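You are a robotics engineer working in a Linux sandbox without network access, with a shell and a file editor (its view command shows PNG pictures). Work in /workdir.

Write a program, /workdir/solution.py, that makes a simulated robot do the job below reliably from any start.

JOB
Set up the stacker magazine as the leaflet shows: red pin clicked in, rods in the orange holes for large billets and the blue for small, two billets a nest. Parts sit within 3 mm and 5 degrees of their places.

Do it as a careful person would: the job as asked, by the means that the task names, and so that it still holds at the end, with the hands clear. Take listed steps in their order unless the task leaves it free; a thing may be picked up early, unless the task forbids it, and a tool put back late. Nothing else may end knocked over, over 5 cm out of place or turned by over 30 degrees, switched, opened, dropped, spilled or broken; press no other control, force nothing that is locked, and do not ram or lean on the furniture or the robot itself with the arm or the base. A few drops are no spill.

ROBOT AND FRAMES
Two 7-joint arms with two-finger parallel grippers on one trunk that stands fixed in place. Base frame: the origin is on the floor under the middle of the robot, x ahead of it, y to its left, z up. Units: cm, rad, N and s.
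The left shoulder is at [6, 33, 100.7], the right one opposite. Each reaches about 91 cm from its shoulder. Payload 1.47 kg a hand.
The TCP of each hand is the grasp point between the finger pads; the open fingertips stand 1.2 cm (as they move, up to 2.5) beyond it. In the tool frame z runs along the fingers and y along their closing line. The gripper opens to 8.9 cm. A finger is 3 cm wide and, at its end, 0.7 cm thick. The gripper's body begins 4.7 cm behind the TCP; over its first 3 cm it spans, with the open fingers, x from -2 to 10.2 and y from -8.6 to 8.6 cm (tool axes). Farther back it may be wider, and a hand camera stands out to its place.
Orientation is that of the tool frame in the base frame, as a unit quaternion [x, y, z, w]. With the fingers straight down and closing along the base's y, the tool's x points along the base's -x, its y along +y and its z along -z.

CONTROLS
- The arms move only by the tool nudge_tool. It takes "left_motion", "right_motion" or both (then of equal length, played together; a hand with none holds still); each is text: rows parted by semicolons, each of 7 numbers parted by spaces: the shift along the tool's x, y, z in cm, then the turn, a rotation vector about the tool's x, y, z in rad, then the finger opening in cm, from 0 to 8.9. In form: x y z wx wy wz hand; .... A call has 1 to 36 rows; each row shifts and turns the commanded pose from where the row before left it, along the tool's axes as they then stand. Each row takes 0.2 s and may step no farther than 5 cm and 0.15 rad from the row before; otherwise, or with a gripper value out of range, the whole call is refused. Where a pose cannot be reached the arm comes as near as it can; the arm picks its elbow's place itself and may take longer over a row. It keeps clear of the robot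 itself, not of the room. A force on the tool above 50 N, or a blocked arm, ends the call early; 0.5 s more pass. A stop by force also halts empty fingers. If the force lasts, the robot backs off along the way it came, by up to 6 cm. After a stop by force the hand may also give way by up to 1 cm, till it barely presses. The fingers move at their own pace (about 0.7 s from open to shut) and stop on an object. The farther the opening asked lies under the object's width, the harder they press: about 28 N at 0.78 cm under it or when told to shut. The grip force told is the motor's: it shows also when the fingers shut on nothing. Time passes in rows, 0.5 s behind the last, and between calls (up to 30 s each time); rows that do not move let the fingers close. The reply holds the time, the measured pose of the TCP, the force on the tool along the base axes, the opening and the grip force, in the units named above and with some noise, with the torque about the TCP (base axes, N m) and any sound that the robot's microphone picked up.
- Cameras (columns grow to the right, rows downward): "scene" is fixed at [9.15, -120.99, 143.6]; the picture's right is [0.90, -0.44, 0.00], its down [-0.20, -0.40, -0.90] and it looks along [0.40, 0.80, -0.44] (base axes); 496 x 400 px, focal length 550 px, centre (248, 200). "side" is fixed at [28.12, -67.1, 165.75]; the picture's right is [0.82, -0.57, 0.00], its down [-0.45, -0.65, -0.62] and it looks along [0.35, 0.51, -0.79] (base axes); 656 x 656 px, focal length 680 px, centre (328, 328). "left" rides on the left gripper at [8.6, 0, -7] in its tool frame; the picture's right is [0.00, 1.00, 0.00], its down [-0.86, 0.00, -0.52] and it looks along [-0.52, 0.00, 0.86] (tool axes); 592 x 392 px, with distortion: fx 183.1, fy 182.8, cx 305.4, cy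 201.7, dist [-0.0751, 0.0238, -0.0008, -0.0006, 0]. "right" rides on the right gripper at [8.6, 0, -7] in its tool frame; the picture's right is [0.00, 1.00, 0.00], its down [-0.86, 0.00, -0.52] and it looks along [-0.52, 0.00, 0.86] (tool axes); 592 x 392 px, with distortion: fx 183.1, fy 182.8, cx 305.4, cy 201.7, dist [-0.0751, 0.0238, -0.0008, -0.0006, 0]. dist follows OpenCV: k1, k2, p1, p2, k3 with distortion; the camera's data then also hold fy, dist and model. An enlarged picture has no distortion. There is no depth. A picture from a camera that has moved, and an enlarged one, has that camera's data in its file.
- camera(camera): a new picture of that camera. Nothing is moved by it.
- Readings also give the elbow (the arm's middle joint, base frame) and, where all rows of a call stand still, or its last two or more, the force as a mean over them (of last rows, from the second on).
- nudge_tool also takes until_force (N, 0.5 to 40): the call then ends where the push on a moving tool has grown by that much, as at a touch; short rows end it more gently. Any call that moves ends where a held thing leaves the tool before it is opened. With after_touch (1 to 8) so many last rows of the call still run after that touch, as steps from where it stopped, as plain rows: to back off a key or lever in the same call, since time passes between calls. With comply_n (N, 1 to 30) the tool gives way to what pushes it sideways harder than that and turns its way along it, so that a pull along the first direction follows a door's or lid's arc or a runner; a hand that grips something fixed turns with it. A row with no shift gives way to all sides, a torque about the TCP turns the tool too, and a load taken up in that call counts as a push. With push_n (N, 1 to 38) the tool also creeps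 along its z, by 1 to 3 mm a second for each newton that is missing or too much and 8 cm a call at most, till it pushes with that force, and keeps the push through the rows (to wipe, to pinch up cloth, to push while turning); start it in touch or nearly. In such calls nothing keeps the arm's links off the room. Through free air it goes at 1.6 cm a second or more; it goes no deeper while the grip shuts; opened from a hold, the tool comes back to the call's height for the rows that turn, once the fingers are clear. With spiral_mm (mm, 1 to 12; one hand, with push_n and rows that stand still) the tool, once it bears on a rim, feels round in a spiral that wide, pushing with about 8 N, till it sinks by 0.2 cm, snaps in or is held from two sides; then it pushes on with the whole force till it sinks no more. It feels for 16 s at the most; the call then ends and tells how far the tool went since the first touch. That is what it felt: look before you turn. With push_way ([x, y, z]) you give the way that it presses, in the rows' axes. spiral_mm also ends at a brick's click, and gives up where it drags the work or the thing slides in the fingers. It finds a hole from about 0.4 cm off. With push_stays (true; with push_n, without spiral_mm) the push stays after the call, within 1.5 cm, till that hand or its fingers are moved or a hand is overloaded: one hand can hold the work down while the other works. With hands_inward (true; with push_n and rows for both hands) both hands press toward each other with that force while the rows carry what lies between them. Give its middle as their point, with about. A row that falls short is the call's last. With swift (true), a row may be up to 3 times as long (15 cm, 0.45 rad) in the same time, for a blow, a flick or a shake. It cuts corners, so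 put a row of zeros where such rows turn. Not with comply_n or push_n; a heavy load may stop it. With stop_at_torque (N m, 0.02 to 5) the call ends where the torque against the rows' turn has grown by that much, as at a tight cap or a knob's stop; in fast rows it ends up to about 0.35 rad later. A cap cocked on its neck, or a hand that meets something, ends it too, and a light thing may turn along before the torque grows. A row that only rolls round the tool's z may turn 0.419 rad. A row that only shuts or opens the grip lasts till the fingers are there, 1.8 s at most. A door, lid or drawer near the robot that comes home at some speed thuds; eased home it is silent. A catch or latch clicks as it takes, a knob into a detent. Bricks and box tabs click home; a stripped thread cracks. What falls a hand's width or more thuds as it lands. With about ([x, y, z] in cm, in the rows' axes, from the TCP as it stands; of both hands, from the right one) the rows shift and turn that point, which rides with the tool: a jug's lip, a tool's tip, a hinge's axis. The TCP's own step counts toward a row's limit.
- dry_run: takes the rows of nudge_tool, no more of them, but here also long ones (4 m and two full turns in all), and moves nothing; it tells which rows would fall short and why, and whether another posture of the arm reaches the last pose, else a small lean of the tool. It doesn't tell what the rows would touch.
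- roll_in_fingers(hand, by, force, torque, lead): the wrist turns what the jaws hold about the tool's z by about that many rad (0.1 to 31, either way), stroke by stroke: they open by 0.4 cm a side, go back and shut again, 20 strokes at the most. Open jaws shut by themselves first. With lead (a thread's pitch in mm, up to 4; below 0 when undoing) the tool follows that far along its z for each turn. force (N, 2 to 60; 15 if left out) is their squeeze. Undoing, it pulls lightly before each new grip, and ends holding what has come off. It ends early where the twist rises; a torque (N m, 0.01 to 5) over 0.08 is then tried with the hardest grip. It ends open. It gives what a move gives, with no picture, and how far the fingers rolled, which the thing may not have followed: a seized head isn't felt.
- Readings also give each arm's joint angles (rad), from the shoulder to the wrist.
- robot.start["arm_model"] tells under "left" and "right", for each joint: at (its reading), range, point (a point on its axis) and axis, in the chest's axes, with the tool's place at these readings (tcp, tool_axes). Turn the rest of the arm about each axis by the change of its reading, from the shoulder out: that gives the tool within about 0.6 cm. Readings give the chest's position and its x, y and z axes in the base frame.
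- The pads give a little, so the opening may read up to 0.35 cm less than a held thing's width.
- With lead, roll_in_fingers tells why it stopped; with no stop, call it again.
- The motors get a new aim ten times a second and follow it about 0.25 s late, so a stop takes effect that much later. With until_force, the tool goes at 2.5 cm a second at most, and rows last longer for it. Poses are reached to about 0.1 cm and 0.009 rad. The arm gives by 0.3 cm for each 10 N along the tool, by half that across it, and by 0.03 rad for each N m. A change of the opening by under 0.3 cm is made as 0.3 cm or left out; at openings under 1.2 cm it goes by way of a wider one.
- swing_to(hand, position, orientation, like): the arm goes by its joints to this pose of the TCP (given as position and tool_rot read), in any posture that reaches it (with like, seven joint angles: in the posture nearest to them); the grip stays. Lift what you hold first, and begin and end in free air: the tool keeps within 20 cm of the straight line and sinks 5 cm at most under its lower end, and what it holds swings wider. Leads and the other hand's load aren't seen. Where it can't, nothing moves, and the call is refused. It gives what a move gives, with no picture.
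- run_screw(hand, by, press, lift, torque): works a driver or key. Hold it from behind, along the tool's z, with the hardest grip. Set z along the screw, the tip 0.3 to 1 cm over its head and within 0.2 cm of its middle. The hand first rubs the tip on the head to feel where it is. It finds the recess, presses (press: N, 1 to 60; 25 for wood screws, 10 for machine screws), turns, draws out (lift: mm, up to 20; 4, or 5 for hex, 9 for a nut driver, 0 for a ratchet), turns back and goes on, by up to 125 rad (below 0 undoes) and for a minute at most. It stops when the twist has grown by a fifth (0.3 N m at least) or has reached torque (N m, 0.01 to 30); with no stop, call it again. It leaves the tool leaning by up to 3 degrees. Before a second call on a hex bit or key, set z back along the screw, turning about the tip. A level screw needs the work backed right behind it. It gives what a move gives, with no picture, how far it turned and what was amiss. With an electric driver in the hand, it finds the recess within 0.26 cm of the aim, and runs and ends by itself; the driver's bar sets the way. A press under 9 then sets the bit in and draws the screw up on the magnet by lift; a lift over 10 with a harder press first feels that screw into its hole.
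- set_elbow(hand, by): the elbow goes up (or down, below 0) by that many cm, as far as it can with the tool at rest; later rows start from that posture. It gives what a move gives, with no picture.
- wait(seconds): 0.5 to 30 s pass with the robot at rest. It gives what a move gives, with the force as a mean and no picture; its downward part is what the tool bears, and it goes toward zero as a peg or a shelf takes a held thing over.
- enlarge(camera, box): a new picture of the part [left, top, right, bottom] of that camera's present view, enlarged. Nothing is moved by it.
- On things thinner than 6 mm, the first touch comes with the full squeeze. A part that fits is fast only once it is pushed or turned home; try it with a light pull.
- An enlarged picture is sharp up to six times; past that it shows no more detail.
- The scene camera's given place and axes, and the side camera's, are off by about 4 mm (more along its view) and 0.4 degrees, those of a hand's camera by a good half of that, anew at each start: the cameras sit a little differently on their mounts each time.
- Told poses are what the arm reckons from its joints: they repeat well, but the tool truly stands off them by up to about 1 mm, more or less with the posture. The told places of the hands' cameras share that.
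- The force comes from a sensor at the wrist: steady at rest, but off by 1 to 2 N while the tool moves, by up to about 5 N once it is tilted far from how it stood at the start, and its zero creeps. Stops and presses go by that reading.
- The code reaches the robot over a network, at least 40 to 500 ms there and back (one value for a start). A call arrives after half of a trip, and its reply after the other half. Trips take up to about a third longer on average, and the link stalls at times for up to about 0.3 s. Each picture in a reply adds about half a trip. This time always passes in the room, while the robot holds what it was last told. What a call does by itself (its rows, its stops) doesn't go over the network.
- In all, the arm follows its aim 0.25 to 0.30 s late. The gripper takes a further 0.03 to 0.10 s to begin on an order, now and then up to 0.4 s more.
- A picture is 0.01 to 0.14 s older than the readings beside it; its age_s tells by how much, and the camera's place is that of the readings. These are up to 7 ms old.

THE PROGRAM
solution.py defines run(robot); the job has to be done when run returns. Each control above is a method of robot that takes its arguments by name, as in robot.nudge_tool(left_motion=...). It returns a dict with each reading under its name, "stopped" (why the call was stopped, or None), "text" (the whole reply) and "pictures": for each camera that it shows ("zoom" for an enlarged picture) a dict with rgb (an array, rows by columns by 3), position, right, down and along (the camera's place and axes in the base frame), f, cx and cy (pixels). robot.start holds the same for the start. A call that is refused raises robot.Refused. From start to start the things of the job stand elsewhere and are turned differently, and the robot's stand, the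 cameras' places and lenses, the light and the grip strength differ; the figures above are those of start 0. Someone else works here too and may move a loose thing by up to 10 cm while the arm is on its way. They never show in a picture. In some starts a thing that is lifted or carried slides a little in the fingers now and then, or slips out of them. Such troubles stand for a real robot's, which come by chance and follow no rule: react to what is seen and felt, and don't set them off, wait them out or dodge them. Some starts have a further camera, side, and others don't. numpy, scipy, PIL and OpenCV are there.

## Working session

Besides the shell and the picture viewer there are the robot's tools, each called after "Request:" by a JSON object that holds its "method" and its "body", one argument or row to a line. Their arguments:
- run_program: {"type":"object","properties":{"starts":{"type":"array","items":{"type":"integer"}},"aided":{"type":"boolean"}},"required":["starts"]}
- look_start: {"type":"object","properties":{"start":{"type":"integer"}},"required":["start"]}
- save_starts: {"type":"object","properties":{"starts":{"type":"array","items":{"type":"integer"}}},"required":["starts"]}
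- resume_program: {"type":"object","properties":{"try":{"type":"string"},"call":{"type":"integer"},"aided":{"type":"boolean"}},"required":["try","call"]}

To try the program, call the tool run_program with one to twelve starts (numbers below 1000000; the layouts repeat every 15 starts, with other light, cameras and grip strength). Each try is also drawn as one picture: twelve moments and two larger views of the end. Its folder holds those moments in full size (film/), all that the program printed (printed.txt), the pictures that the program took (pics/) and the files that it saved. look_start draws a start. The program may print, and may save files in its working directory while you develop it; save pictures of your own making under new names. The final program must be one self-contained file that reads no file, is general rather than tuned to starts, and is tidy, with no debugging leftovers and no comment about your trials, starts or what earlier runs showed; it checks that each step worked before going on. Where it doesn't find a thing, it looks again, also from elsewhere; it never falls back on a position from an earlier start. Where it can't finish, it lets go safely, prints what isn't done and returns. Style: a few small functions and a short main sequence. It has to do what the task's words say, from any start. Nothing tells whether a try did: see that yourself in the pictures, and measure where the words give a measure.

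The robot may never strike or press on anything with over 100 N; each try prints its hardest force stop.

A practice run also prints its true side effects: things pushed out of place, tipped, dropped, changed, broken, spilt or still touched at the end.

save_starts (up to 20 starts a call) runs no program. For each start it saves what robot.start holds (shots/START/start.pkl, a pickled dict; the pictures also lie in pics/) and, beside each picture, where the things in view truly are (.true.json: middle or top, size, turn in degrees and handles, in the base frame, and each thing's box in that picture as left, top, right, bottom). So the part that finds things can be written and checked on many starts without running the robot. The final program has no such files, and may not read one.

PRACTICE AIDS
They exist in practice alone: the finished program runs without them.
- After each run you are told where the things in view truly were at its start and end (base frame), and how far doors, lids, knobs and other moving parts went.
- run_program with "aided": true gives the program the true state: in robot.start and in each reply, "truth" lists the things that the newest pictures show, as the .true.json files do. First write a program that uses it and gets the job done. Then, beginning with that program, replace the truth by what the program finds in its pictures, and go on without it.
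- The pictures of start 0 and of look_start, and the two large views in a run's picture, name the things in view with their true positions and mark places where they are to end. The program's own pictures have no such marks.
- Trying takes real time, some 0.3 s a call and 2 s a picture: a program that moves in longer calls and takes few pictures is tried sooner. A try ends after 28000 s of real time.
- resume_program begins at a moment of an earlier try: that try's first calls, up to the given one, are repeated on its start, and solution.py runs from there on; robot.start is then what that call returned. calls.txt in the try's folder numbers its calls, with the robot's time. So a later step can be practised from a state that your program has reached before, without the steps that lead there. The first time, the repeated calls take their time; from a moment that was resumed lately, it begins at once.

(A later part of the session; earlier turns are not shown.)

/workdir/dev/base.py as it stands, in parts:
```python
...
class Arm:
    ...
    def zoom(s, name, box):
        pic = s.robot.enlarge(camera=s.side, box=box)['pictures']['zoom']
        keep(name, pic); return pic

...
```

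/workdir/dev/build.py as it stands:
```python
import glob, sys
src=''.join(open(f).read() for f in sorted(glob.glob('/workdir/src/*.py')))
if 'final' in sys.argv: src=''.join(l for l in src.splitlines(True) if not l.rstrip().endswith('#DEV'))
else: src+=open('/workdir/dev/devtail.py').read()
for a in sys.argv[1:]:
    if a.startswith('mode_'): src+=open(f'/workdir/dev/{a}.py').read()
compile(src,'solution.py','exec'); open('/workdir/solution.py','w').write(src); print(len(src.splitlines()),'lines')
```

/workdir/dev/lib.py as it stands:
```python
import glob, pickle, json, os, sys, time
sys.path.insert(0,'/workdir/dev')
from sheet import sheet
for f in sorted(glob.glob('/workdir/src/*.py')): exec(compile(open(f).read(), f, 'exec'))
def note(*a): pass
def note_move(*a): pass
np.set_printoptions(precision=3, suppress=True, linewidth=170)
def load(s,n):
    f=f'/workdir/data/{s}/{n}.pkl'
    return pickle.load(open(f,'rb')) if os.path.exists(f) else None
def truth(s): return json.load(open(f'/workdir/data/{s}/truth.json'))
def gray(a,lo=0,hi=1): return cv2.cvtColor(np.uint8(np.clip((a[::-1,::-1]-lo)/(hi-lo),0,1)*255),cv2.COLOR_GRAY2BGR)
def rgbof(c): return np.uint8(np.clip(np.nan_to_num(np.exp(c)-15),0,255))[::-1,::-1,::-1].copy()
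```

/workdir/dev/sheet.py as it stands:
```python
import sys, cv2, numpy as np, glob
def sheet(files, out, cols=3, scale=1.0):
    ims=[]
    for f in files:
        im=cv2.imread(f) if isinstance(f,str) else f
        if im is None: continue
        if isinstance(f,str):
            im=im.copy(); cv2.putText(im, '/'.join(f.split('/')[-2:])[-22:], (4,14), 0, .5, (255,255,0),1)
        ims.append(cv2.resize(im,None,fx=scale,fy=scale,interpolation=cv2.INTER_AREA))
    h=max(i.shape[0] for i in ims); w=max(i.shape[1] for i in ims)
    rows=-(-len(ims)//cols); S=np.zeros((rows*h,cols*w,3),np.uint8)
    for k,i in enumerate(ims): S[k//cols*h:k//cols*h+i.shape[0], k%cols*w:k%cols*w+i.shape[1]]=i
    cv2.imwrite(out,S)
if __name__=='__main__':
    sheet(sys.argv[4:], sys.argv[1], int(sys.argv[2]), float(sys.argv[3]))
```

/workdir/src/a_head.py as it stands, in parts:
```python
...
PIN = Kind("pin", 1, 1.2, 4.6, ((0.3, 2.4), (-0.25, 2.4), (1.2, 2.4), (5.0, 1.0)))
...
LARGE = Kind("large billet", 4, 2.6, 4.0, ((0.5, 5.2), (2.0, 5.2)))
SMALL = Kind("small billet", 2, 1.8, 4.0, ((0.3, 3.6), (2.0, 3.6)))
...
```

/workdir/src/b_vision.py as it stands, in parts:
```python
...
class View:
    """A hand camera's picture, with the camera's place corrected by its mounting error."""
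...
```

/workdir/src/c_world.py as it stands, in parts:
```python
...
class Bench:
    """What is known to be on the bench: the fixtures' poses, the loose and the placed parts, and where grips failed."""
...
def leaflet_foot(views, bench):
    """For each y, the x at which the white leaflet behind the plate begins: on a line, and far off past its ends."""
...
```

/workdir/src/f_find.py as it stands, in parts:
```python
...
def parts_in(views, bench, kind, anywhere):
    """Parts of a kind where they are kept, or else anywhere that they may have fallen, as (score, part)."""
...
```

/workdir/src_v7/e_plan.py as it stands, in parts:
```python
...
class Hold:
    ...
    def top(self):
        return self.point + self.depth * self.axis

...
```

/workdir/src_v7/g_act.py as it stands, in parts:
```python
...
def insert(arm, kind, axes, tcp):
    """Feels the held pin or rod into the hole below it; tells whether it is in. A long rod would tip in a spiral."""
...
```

View /workdir/tmp/a.png

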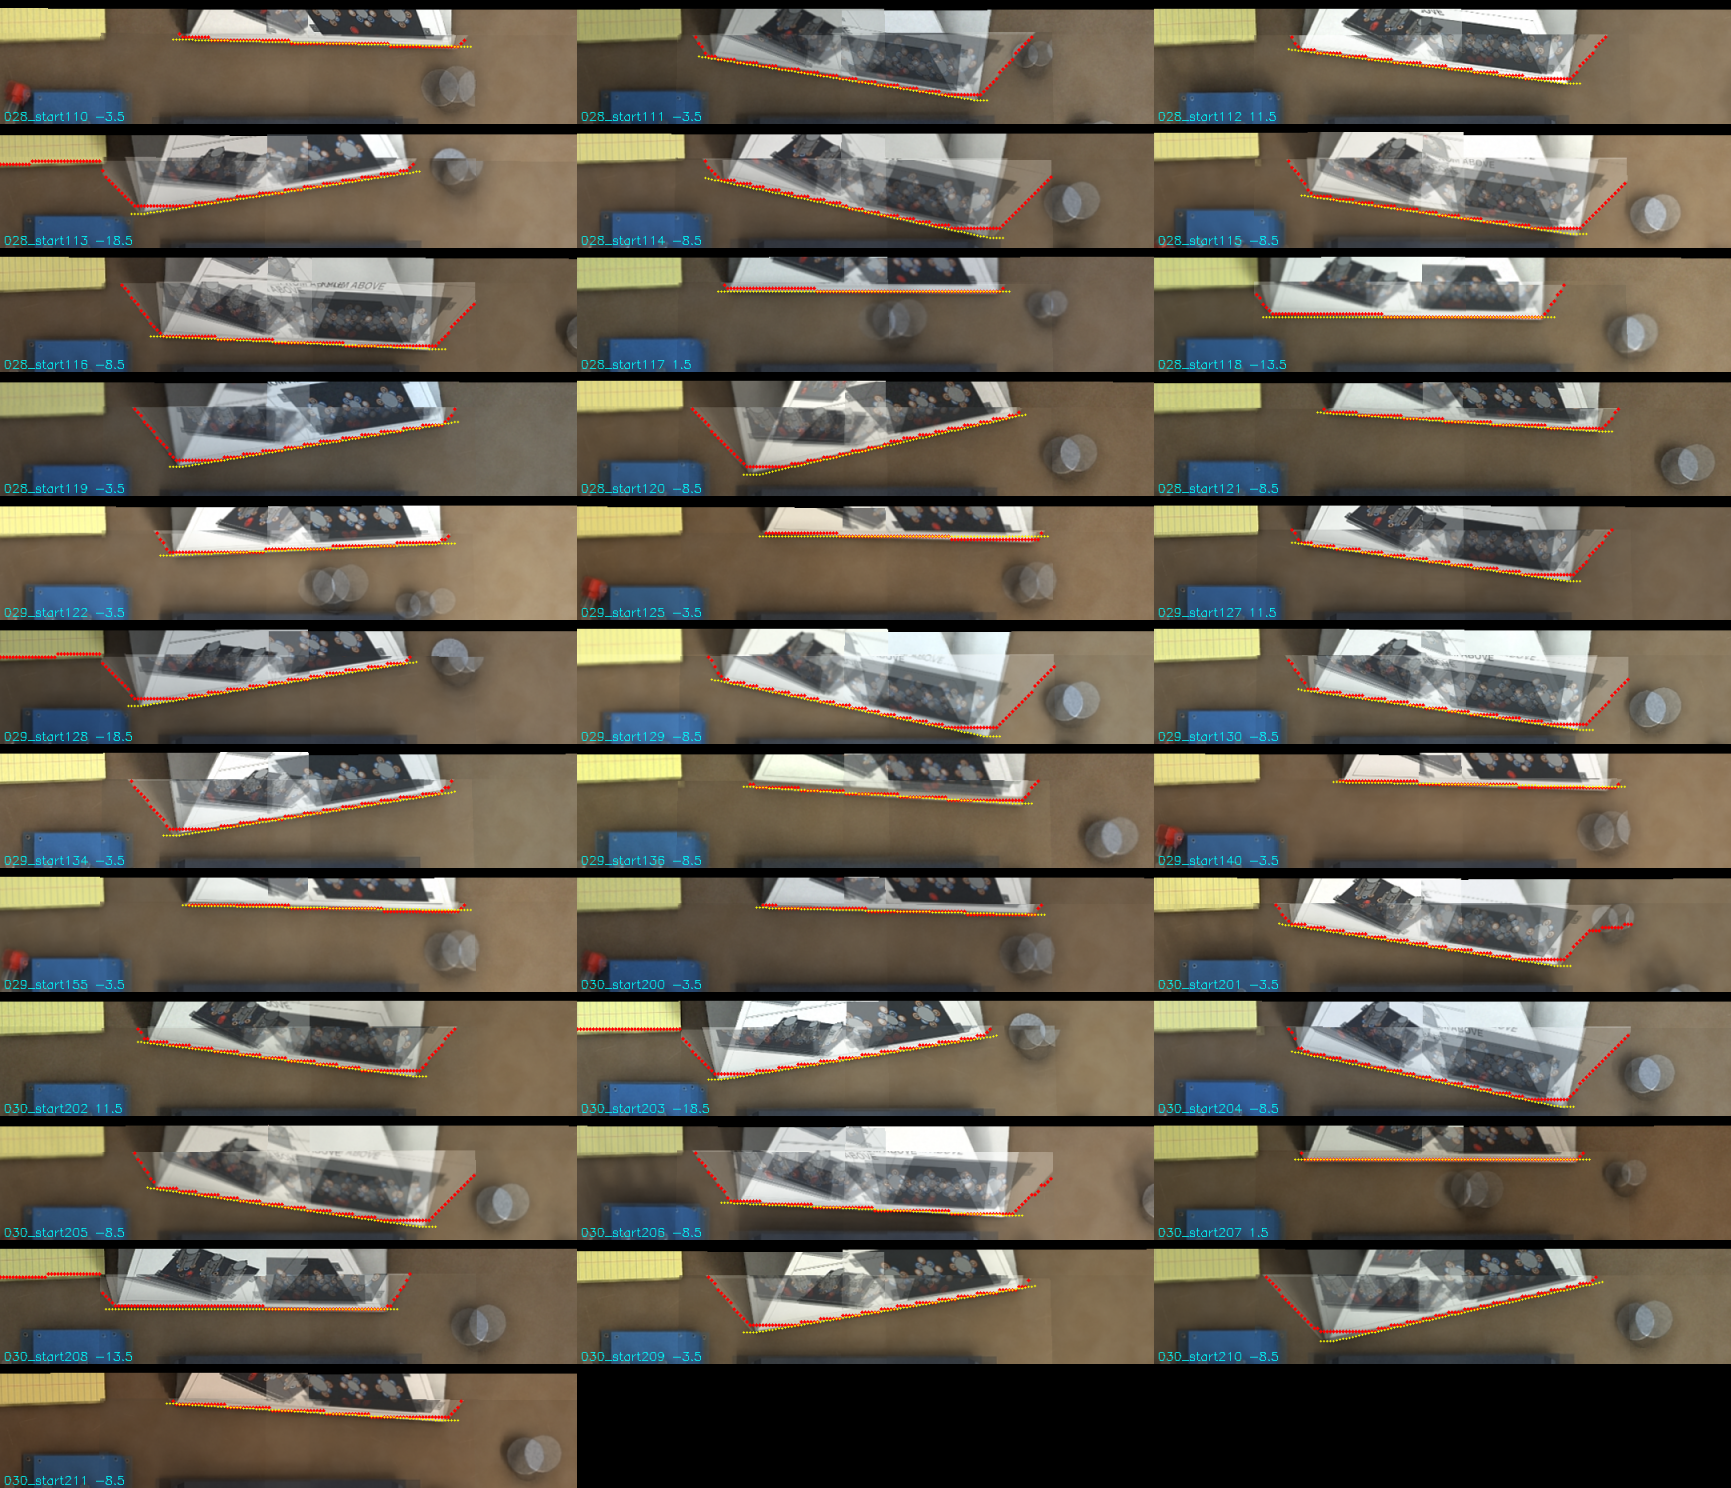

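```bash
cd /workdir && cat > dev/t52.py <<'E'
from lib import *
from PIL import Image
def shot(f):
    d={k:np.array(v) if isinstance(v,list) else v for k,v in json.load(open(f)).items()}
    d['rgb']=np.array(Image.open(f[:-4]+'png').convert('RGB')); return d
out={}
for run in sys.argv[2:]:
    fs=sorted(glob.glob(f'runs/{run}/pics/*zoom.json'))
    wide=[s for s in map(shot,fs[:14]) if s['f']<300][2:6]
    mid=(wide[0]['position'][1]+wide[2]['position'][1])/2
    b=Bench(np.array([72,round(mid*2)/2,77.2,0.]))
    views=[View(s,np.zeros(6)) for s in wide]
    b.leaflet=leaflet_foot(views,b); b.rack=np.array([70,b.plate[1]+32.5,76.5,np.pi/2]); out[run]=(b.plate,b.leaflet)
    line=run
    for kind in (PIN,LARGE,SMALL):
        f=sorted(parts_in(views,b,kind,False),key=lambda i:-i[0])
        line+=' | '+kind.name[:5]+' '+' '.join('%.2f'%s+('@%.0f,%.0f'%(p.top[0],p.top[1]-b.plate[1]) if p.top[0]>86 or (i>=kind.count and kind is not PIN) else '') for i,(s,p) in enumerate(f) if s>0.3)
    print(line,flush=True)
pickle.dump(out,open(sys.argv[1],'wb'))
E
R=($(ls runs | grep -E "^0(27|28|29|30)")); python dev/t52.py tmp/lf1.pkl ${R[@]:0:22} > tmp/o1.txt 2>&1 & python dev/t52.py tmp/lf2.pkl ${R[@]:22} > tmp/o2.txt 2>&1; wait; cat tmp/o1.txt tmp/o2.txt
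```

```text
027_start100 | pin 0.77 0.64 0.32@96,58 | large 0.99 0.99 0.99 0.99 | small 1.02 0.97
027_start101 | pin 0.82 0.77 0.52 0.32@96,58 | large 1.01 1.00 1.00 0.97 | small 1.04 1.00
027_start102 | pin 0.90 0.88 0.40@96,58 | large 1.03 1.02 1.01 0.97 | small 1.01 0.99@88,-28
027_start103 | pin 0.86 0.79 | large 1.02 1.01 1.01 1.01 | small 1.04 1.04
027_start104 | pin 0.83 | large 1.07 1.04 1.03 1.03 | small 1.05 1.00
027_start105 | pin 0.91 0.84 0.42@94,58 | large 1.03 1.02 0.98 0.98 | small 1.01 0.98
027_start106 | pin 0.89 0.84 0.46@94,57 | large 1.05 1.02 1.02 1.00 | small 1.03 1.03
027_start107 | pin 0.86 0.82 0.81 | large 1.08 1.04 1.01 1.00 | small 1.01 1.01
027_start108 | pin 0.91 0.91 0.74 0.39@94,57 | large 1.04 1.03 1.01 1.01 | small 1.00 0.99 0.69@58,7
027_start109 | pin 0.91 0.83 0.44@94,57 | large 1.08 1.03 1.01 0.72 | small 1.03 0.99
028_start110 | pin 0.90 0.85 0.45@94,57 | large 1.05 1.04 1.01 1.01 | small 1.01 1.00
028_start111 | pin 0.85 0.82 0.42@96,58 | large 1.02 1.02 1.01 1.00 | small 1.02 0.99@89,-26
028_start112 | pin 0.86 0.81 0.77 0.33@96,58 | large 1.05 1.03 1.02 0.78 | small 1.02 1.01
028_start113 | pin 0.86 0.84 0.83 0.48@94,57 | large 1.03 1.00 1.00 0.96@90,-27 | small 1.02 1.02
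028_start114 | pin 0.86 0.85 0.51@94,57 | large 1.03 1.00 0.98 0.98 | small 1.04 0.97
028_start115 | pin 0.75 0.74 0.53@94,58 | large 1.04 1.02 1.01 0.99 | small 1.00 1.00
028_start116 | pin 0.90 0.89 0.45@94,57 0.41 | large 1.04 1.04 1.03 1.02 | small 1.03 1.02
028_start117 | pin 0.92 0.89 0.36@96,58 | large 1.02@86,-5 1.00 1.00 0.99 | small 1.02 0.96@88,-28
028_start118 | pin 0.82 0.81 0.37@96,58 | large 1.01 1.00 0.98 0.94 | small 1.06 1.02
028_start119 | pin 0.88 0.38@96,58 | large 1.02 1.00 0.99 0.99 | small 1.07 0.97
028_start120 | pin 0.90 0.83 0.48@94,57 | large 1.05 1.04 1.00 0.99 | small 1.03 1.02
028_start121 | pin 0.89 0.83 0.42@96,58 | large 1.05 1.03 1.02 1.02 | small 1.05 1.00
029_start122 | pin 0.91 0.88 0.80 0.49@94,57 | large 1.06 1.05 1.03 0.99 | small 1.01 0.77
029_start125 | pin 0.89 0.83 0.50@94,57 | large 1.07 1.04 1.01 1.01 | small 1.00 0.99
029_start127 | pin 0.91 0.91 0.70 0.47@94,57 | large 1.07 1.03 1.02 0.97 | small 1.03 1.00
029_start128 | pin 0.85 0.83 0.81 0.44@94,57 | large 1.05 1.03 1.01 0.95@91,-27 | small 1.03 1.02
029_start129 | pin 0.84 0.83 0.41@94,57 | large 1.05 1.02 1.01 0.91 | small 1.03 1.02
029_start130 | pin 0.76 0.69 0.43@94,57 | large 1.03 1.03 1.01 1.00 | small 1.02 1.01
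029_start134 | pin 0.92 0.54@94,57 | large 1.05 1.03 1.03 1.01 | small 1.06 0.98
029_start136 | pin 0.89 0.84 0.43@94,58 | large 1.04 1.03 1.00 0.99 | small 1.04 1.02
029_start140 | pin 0.90 0.84 0.49@94,58 | large 1.04 1.03 1.02 1.01 | small 1.00 1.00
029_start155 | pin 0.90 0.87 0.43@94,58 | large 1.04 1.03 1.01 0.97 | small 1.00 1.00
030_start200 | pin 0.89 0.87 0.40@96,58 | large 1.07 1.04 1.02 0.99 | small 1.01 0.99
030_start201 | pin 0.87 0.86 0.38@96,58 | large 1.03 1.02 1.01 1.00 | small 1.00 0.95@89,-27
030_start202 | pin 0.91 0.90 0.63 0.42@94,57 | large 1.03 1.02 0.99 0.83 | small 1.03 1.02
030_start203 | pin 0.85 0.79 0.75 0.44@94,57 | large 1.01 1.01 1.00 0.97@91,-27 | small 1.01 1.00
030_start204 | pin 0.82 0.80 0.43@96,58 | large 1.03 1.00 1.00 0.93 | small 1.00 0.99
030_start205 | pin 0.76 0.69 0.46@94,57 | large 1.05 1.05 1.00 1.00 | small 1.00 0.99
030_start206 | pin 0.92 0.90 0.77 0.30@96,58 | large 1.03 1.03 1.03 1.02 | small 1.02 0.97
030_start207 | pin 0.92 0.89 0.43@94,58 | large 1.02 1.00 0.99 0.95 | small 1.01 0.96@88,-29
030_start208 | pin 0.82 0.82 0.44@94,58 | large 1.04 1.02 1.00 1.00 | small 1.06 1.04
030_start209 | pin 0.90 0.50@93,57 | large 1.05 1.05 1.03 1.03 | small 1.05 0.98
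030_start210 | pin 0.90 0.86 0.42@94,57 | large 1.04 1.03 1.02 0.99 | small 1.03 1.02
030_start211 | pin 0.87 0.87 0.50@94,57 | large 1.05 1.02 1.01 1.00 | small 1.04 1.03
```

```bash
cd /workdir && cp tmp/worlds.pkl tmp/worlds_old.pkl && python - <<'E'
import pickle,numpy as np
W=pickle.load(open('tmp/worlds_old.pkl','rb')); L={**pickle.load(open('tmp/lf1.pkl','rb')),**pickle.load(open('tmp/lf2.pkl','rb'))}
for run,(plate,lf) in sorted(L.items()):
    s=15+int(run.split('start')[1])%15
    assert abs(W[s]['plate'][1]-plate[1])<.6,(run,W[s]['plate'],plate)
    W[s]['leaflet']=lf
pickle.dump(W,open('tmp/worlds.pkl','wb'))
E
python dev/t6.py 15 16 17 18 19 20 21 22 > tmp/o1.txt 2>&1 & python dev/t6.py 23 24 25 26 27 28 29 > tmp/o2.txt 2>&1; wait; cat tmp/o1.txt tmp/o2.txt | cut -c1-260
```

```text
15 rack 24 17s worst 4 p:l t30 y51 c1.6>t30 y0 c1.7 STAGE w2.4 [60. -8.] 0 | p:r t-15 y-0 c2.7>t75 y30 c2.5 | lrllllllllllrlrrrrrr
16 rack 24 16s worst 2 p:l t20 y45 c3.5>t20 y-135 c3.0 STAGE w1.0 [59. -7.] 45 | p:r t-15 y45 c2.9>t75 y30 c3.1 | lrllllllllllrlrrrrrr
17 rack 29 18s worst 4 p:r t20 y0 c2.3>t20 y27 c3.5 r0.2 STAGE w4.8 [67. -8.] 135 | p:r t-15 y135 c7.2>t75 y30 c2.5 | rrllllllllllllrrlrrr
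18 rack 24 14s worst 1 p:l t-15 y-105 c4.0>t75 y-30 c2.5 | lllllllllllrlrrrrrr
19 rack 24 14s worst 1 p:r t-25 y183 c5.0>t65 y53 c2.4 | rllllllllrlllrrrrrr
20 rack 29 17s worst 4 p:l t20 y-33 c4.2>t20 y-0 c1.7 STAGE w1.0 [60. -3.] 0 | p:r t-15 y-0 c3.0>t75 y30 c2.5 | lrllllllllllllrrrrrr
21 rack 29 11s worst 1 p:l t-15 y147 c4.8>t75 y-30 c3.1 | lllllllllllllrrrrrr
22 rack 44 18s worst 5 p:l t0 y0 c4.7>t0 y-39 c4.4 r0.2 STAGE w4.7 [67.  4.] -135 | p:l t-15 y-135 c7.1>t75 y-30 c2.5 | llllllllllllllllllrr
23 rack 14 16s worst 3 p:r t0 y180 c6.4>t0 y24 c4.1 r0.2 STAGE w4.8 [ 69. -22.] 90 | p:r t-15 y90 c6.5>t75 y15 c2.5 | rrllllrrlrrrrrlrrrrr
24 rack 24 16s worst 2 p:l t5 y-42 c2.2>t5 y-0 c2.2 STAGE w1.0 [60. -9.] 0 | p:r t-15 y0 c2.7>t75 y30 c2.5 | lrllllllllrlllrrrrrr
25 rack 24 19s worst 3 p:l t20 y-48 c1.9>t20 y-0 c2.3 STAGE w1.0 [60. -5.] 0 | p:r t-15 y0 c2.9>t75 y8 c2.6 | lrllllllllrlllrrrrrr
26 rack 24 13s worst 1 p:r t-15 y156 c10.8>t75 y0 c3.2 | rllllllllrlllrrrrrr
27 rack 34 10s worst 1 p:l t-15 y42 c3.3>t75 y-22 c2.5 | lllllllllllllrrlrrr
28 rack 19 19s worst 5 p:l t20 y-39 c1.8>t20 y0 c1.7 STAGE w2.4 [60. -2.] 0 | p:r t-15 y0 c3.4>t75 y23 c2.7 | lrlllllrllrlrlrrrrrr
29 rack 29 16s worst 3 p:l t15 y-0 c5.3>t15 y-27 c2.1 STAGE w4.8 [56. -5.] -135 | p:l t-15 y-135 c3.7>t75 y-45 c2.6 | llllllllllllllrrlrrr
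```

```bash
cd /workdir && grep -n "" runs/030_start208/calls.txt | awk '{print $2,$3,$5}' | awk 'NR>60 && NR<420' | awk '{printf "%s:%s:%s ", $1,$2,substr($3,1,2)}' | fold -w 220
```

```text
110.6:s: 110.7:s: 113.7:s: 114.9:s: 116.5:s: 118.8:s: 121.0:s: 122.1:s: 128.4:s: 129.4:s: 131.1:s: 133.0:s: 134.2:s: 135.2:s: 135.3:s: 141.0:s: 141.1:s: 144.0:s: 145.3:s: 147.0:s: 148.5:s: 150.0:s: 152.0:s: 152.8:s: 152.
9:s: 154.2:s: 158.3:s: 160.4:s: 161.7:s: 162.9:s: 164.1:s: 165.4:s: 166.6:s: 167.8:s: 169.2:s: 170.4:s: 171.7:s: 172.9:s: 174.1:s: 175.3:s: 176.6:s: 177.8:s: 179.1:s: 179.9:s: 180.9:s: 182.6:s: 185.5:s: 187.2:s: 188.2:s:
 188.3:s: 190.8:s: 190.9:s: 193.4:s: 194.8:s: 196.4:s: 197.7:s: 198.6:s: 198.6:s: 199.9:s: 204.0:s: 206.0:s: 207.5:s: 208.7:s: 208.8:s: 212.1:s: 213.9:s: 214.0:s: 216.4:s: 216.6:s: 219.1:s: 220.1:s: 221.8:s: 222.8:s: 223
.7:s: 223.8:s: 225.1:s: 229.1:s: 231.2:s: 232.7:s: 234.1:s: 234.2:s: 236.7:s: 237.9:s: 238.0:s: 240.5:s: 240.6:s: 243.1:s: 244.1:s: 245.7:s: 247.1:s: 248.0:s: 248.1:s: 249.3:s: 253.4:s: 255.4:s: 256.9:s: 258.1:s: 258.2:s
: 260.3:s: 261.5:s: 261.6:s: 264.0:s: 264.1:s: 266.6:s: 267.6:s: 269.3:s: 270.5:s: 271.3:s: 271.4:s: 272.7:s: 276.7:s: 278.8:s: 280.3:s: 281.5:s: 281.6:s: 283.8:s: 285.0:s: 285.1:s: 287.6:s: 287.7:s: 290.2:s: 291.4:s: 29
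3.1:s: 294.9:s: 295.7:s: 295.8:s: 297.1:s: 301.1:s: 303.1:s: 304.2:s: 305.6:s: 305.7:s: 307.9:s: 310.1:s: 311.7:s: 313.1:s: 315.1:s: 316.9:s: 317.1:s: 320.4:s: 320.5:s: 323.0:s: 324.0:s: 325.7:s: 327.6:s: 329.6:s: 330.5:
s: 330.6:s: 331.9:s: 335.9:s: 338.0:s: 339.4:s: 340.6:s: 340.7:s: 342.6:s: 345.0:s: 347.3:s: 348.6:s: 348.6:s: 351.1:s: 351.2:s: 353.7:s: 354.9:s: 356.6:s: 357.9:s: 359.4:s: 360.3:s: 360.4:s: 361.6:s: 365.6:s: 367.7:s: 3
69.2:s: 370.4:s: 370.5:s: 373.0:s: 374.3:s: 374.4:s: 376.9:s: 377.0:s: 379.5:s: 380.5:s: 382.1:s: 384.0:s: 384.8:s: 384.9:s: 386.2:s: 390.3:s: 392.4:s: 393.8:s: 395.2:s: 395.3:s: 397.1:s: 398.9:s: 400.3:s: 401.8:s: 403.5
:s: 405.4:s: 406.6:s: 406.8:s: 407.9:s: 410.2:s: 410.4:s: 412.8:s: 414.1:s: 415.7:s: 417.0:s: 418.3:s: 419.1:s: 419.2:s: 420.5:s: 424.5:s: 426.6:s: 428.0:s: 429.3:s: 429.4:s: 430.9:s: 433.0:s: 434.8:s: 436.5:s: 437.5:s: 
437.6:s: 440.1:s: 440.2:s: 442.7:s: 444.0:s: 445.6:s: 446.9:s: 449.1:s: 449.9:s: 450.0:s: 451.2:s: 455.3:s: 457.4:s: 458.8:s: 460.3:s: 460.4:s: 461.8:s: 463.7:s: 465.0:s: 467.0:s: 468.3:s: 469.7:s: 471.7:s: 473.5:s: 475.
5:s: 475.6:s: 478.1:s: 478.1:s: 480.6:s: 481.9:s: 483.5:s: 485.1:s: 487.1:s: 488.7:s: 488.8:s: 490.1:s: 494.2:s: 496.2:s: 497.7:s: 499.1:s: 499.2:s: 500.6:s: 502.8:s: 505.4:s: 507.3:s: 508.3:s: 508.4:s: 510.9:s: 511.0:s:
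 513.5:s: 514.7:s: 516.4:s: 517.8:s: 519.5:s: 520.3:s: 520.4:s: 521.7:s: 525.9:s: 527.5:s: 528.8:s: 530.0:s: 531.2:s: 532.4:s: 533.7:s: 534.9:s: 536.1:s: 537.4:s: 538.6:s: 539.8:s: 541.0:s: 542.3:s: 543.5:s: 544.7:s: 546
.0:s: 547.2:s: 548.4:s: 549.6:s: 550.9:s: 552.1:s: 552.9:s: 554.0:s: 555.4:s: 555.5:s: 556.7:s: 558.6:s: 560.1:s: 560.2:s: 561.7:s: 561.8:s: 563.8:s: 565.6:s: 567.0:s: 567.1:s: 569.5:s: 569.6:s: 574.4:s: 574.5:s: 576.8:s
: 576.9:s: 578.2:s: 579.7:s: 581.1:s: 582.3:s: 582.4:s: 584.1:s: 584.2:s: 591.2:s: 591.3:s: 592.5:s: 592.6:s: 594.5:s: 596.4:s: 596.5:s: 597.7:s: 597.8:s: 629.3:s: 629.4:s: 634.2:s: 634.3:s: 636.8:s: 637.8:s: 639.4:s: 64
1.6:s: 642.8:s: 644.5:s: 644.5:s: 645.8:s: 648.9:s: 650.1:s: 651.4:s: 651.5:s: 654.3:s: 655.3:s: 655.4:s: 660.2:s: 660.3:s: 662.9:s: 664.6:s: 666.2:s: 
```

```bash
cd /workdir && python - <<'E'
import glob,sys
sys.path.insert(0,'dev')
from sheet import sheet
calls=[l.split() for l in open('runs/030_start208/calls.txt')]
en=[(int(c[0]),float(c[1])) for c in calls if c[3]=='enlarge']
pics=sorted(glob.glob('runs/030_start208/pics/*zoom.png'))
print(len(en),len(pics))
sel=[(p,t) for p,(n,t) in zip(pics,en) if 505<t<636]
print([(p[-12:],t) for p,t in sel])
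sheet([p for p,t in sel][:6]+[p for p,t in sel][-3:],'tmp/a.png',3,1.0)
E
```

```text
110 110
[('369_zoom.png', 508.4), ('371_zoom.png', 511.0), ('379_zoom.png', 520.4), ('407_zoom.png', 555.5), ('411_zoom.png', 560.2), ('413_zoom.png', 561.8), ('417_zoom.png', 567.1), ('420_zoom.png', 569.6), ('422_zoom.png', 574.5), ('424_zoom.png', 576.9), ('429_zoom.png', 582.4), ('431_zoom.png', 584.2), ('433_zoom.png', 591.3), ('435_zoom.png', 592.6), ('438_zoom.png', 596.5), ('440_zoom.png', 597.8), ('443_zoom.png', 629.4), ('445_zoom.png', 634.3)]
```

View /workdir/tmp/a.png

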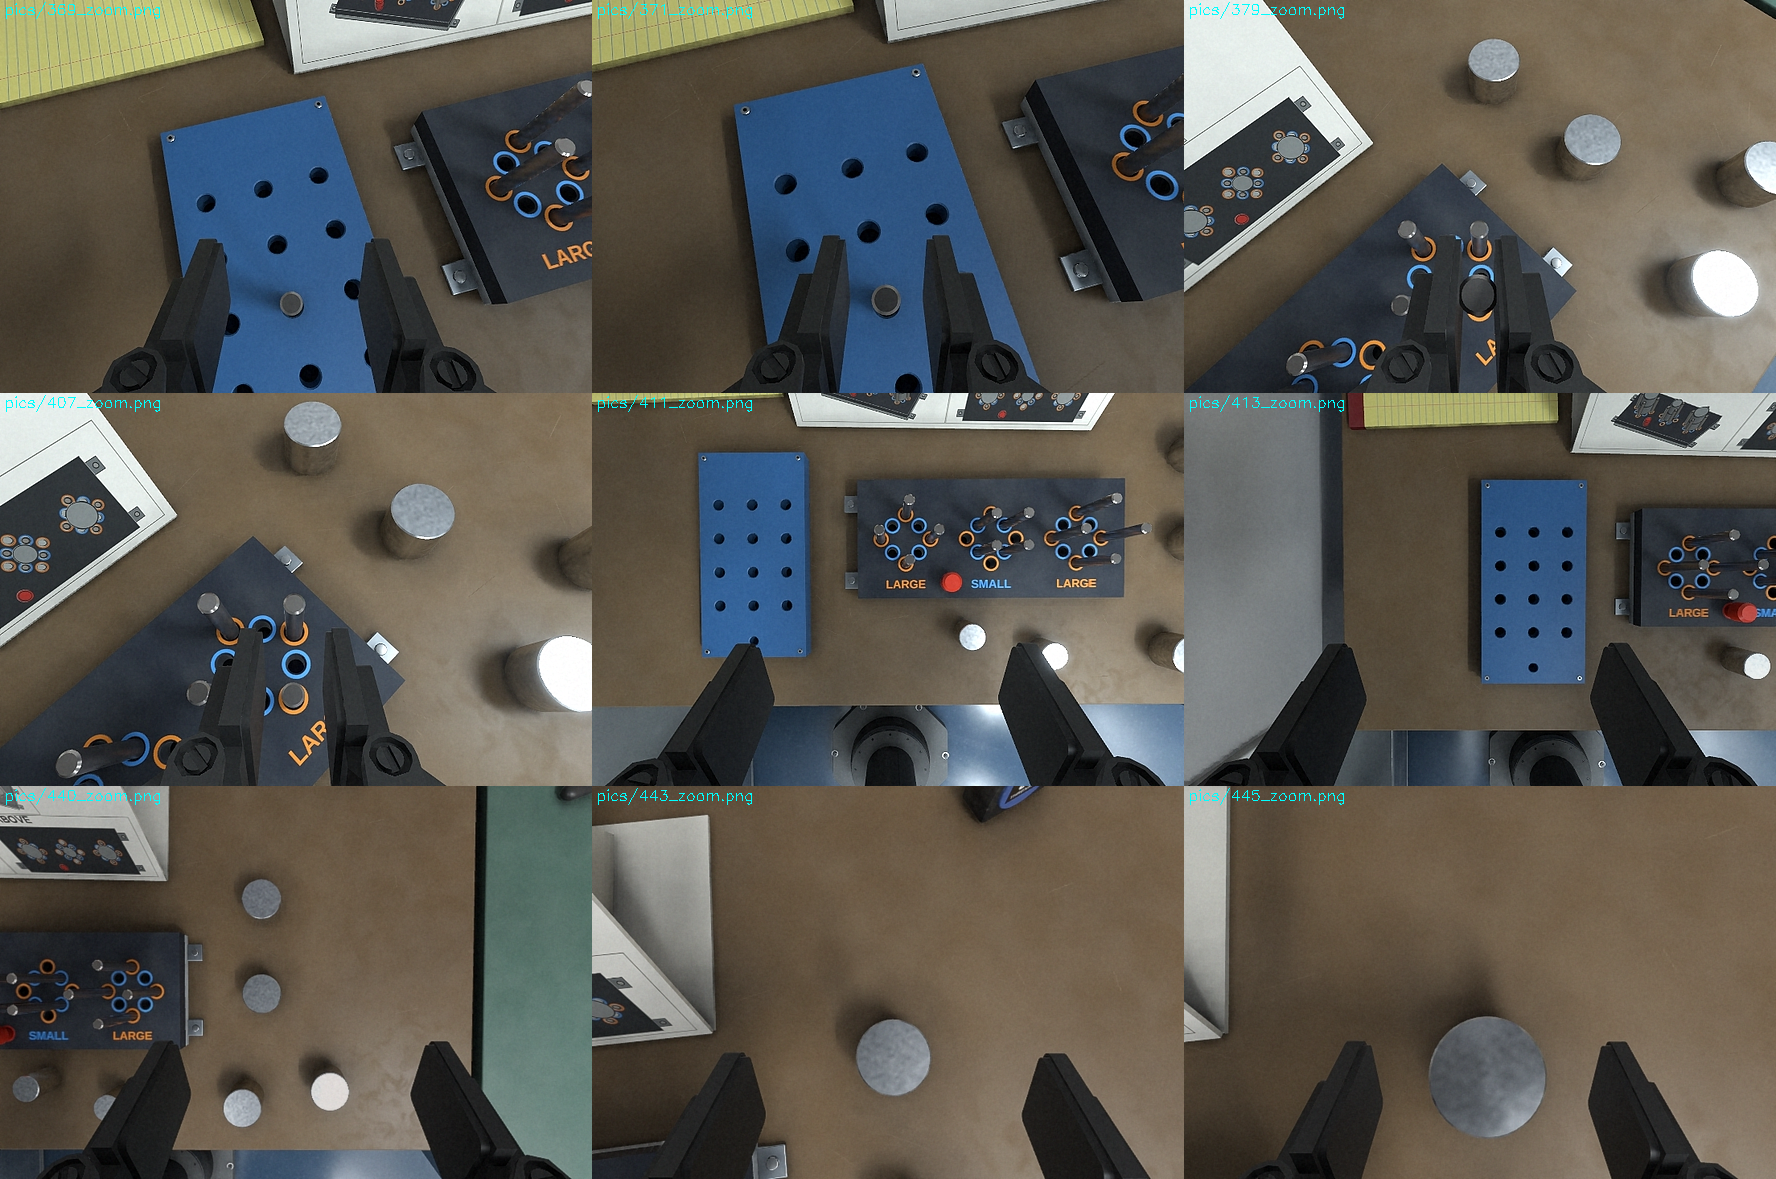

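```bash
cd /workdir && cp -r src src_v8 && python dev/build.py final && awk 'length>120' solution.py | wc -l && python -c "import solution" && grep -n -A18 "^def leaflet_foot" solution.py
```

```text
1387 lines
0
409:def leaflet_foot(views, bench):
410-    """For each y, the x at which the white leaflet behind the plate begins: on a line, and far off past its ends."""
411-    places = grid(on(bench.plate, (22, 0), -PLATE_SIZE[2]), (14, 45), 0.5)
412-    white = np.zeros(places.shape[:2], np.uint8)
413-    for view in views:
414-        plain = np.nanmedian(view.colours(grid(at_height(view.origin, bench.height), 18, 1)).min(-1))
415-        white |= view.colours(places).min(-1) > plain + 0.45
416-    _, labels, stats, _ = cv2.connectedComponentsWithStats(white)
417-    behind_plate = np.bincount(labels[:, 60:-60].ravel(), minlength=len(stats))
418-    behind_plate[0] = 0
419-    white = (labels == behind_plate.argmax()) & (behind_plate.max() > 50)
420-    ys, foot = places[0, :, 1], np.where(white.any(0), places[white.argmax(0), 0, 0], 1e3)
421-    line = np.polyval(siegelslopes(foot[60:-60], ys[60:-60]), ys)
422-    stretches, _ = label(median_filter(foot, 9) < line + 1.2)
423-    along = (stretches > 0) & np.isin(stretches, stretches[60:-60])
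424-    return ys, minimum_filter(np.where(along, line, 1e3), 5)
425-
426-
427-def redness(colours):
```

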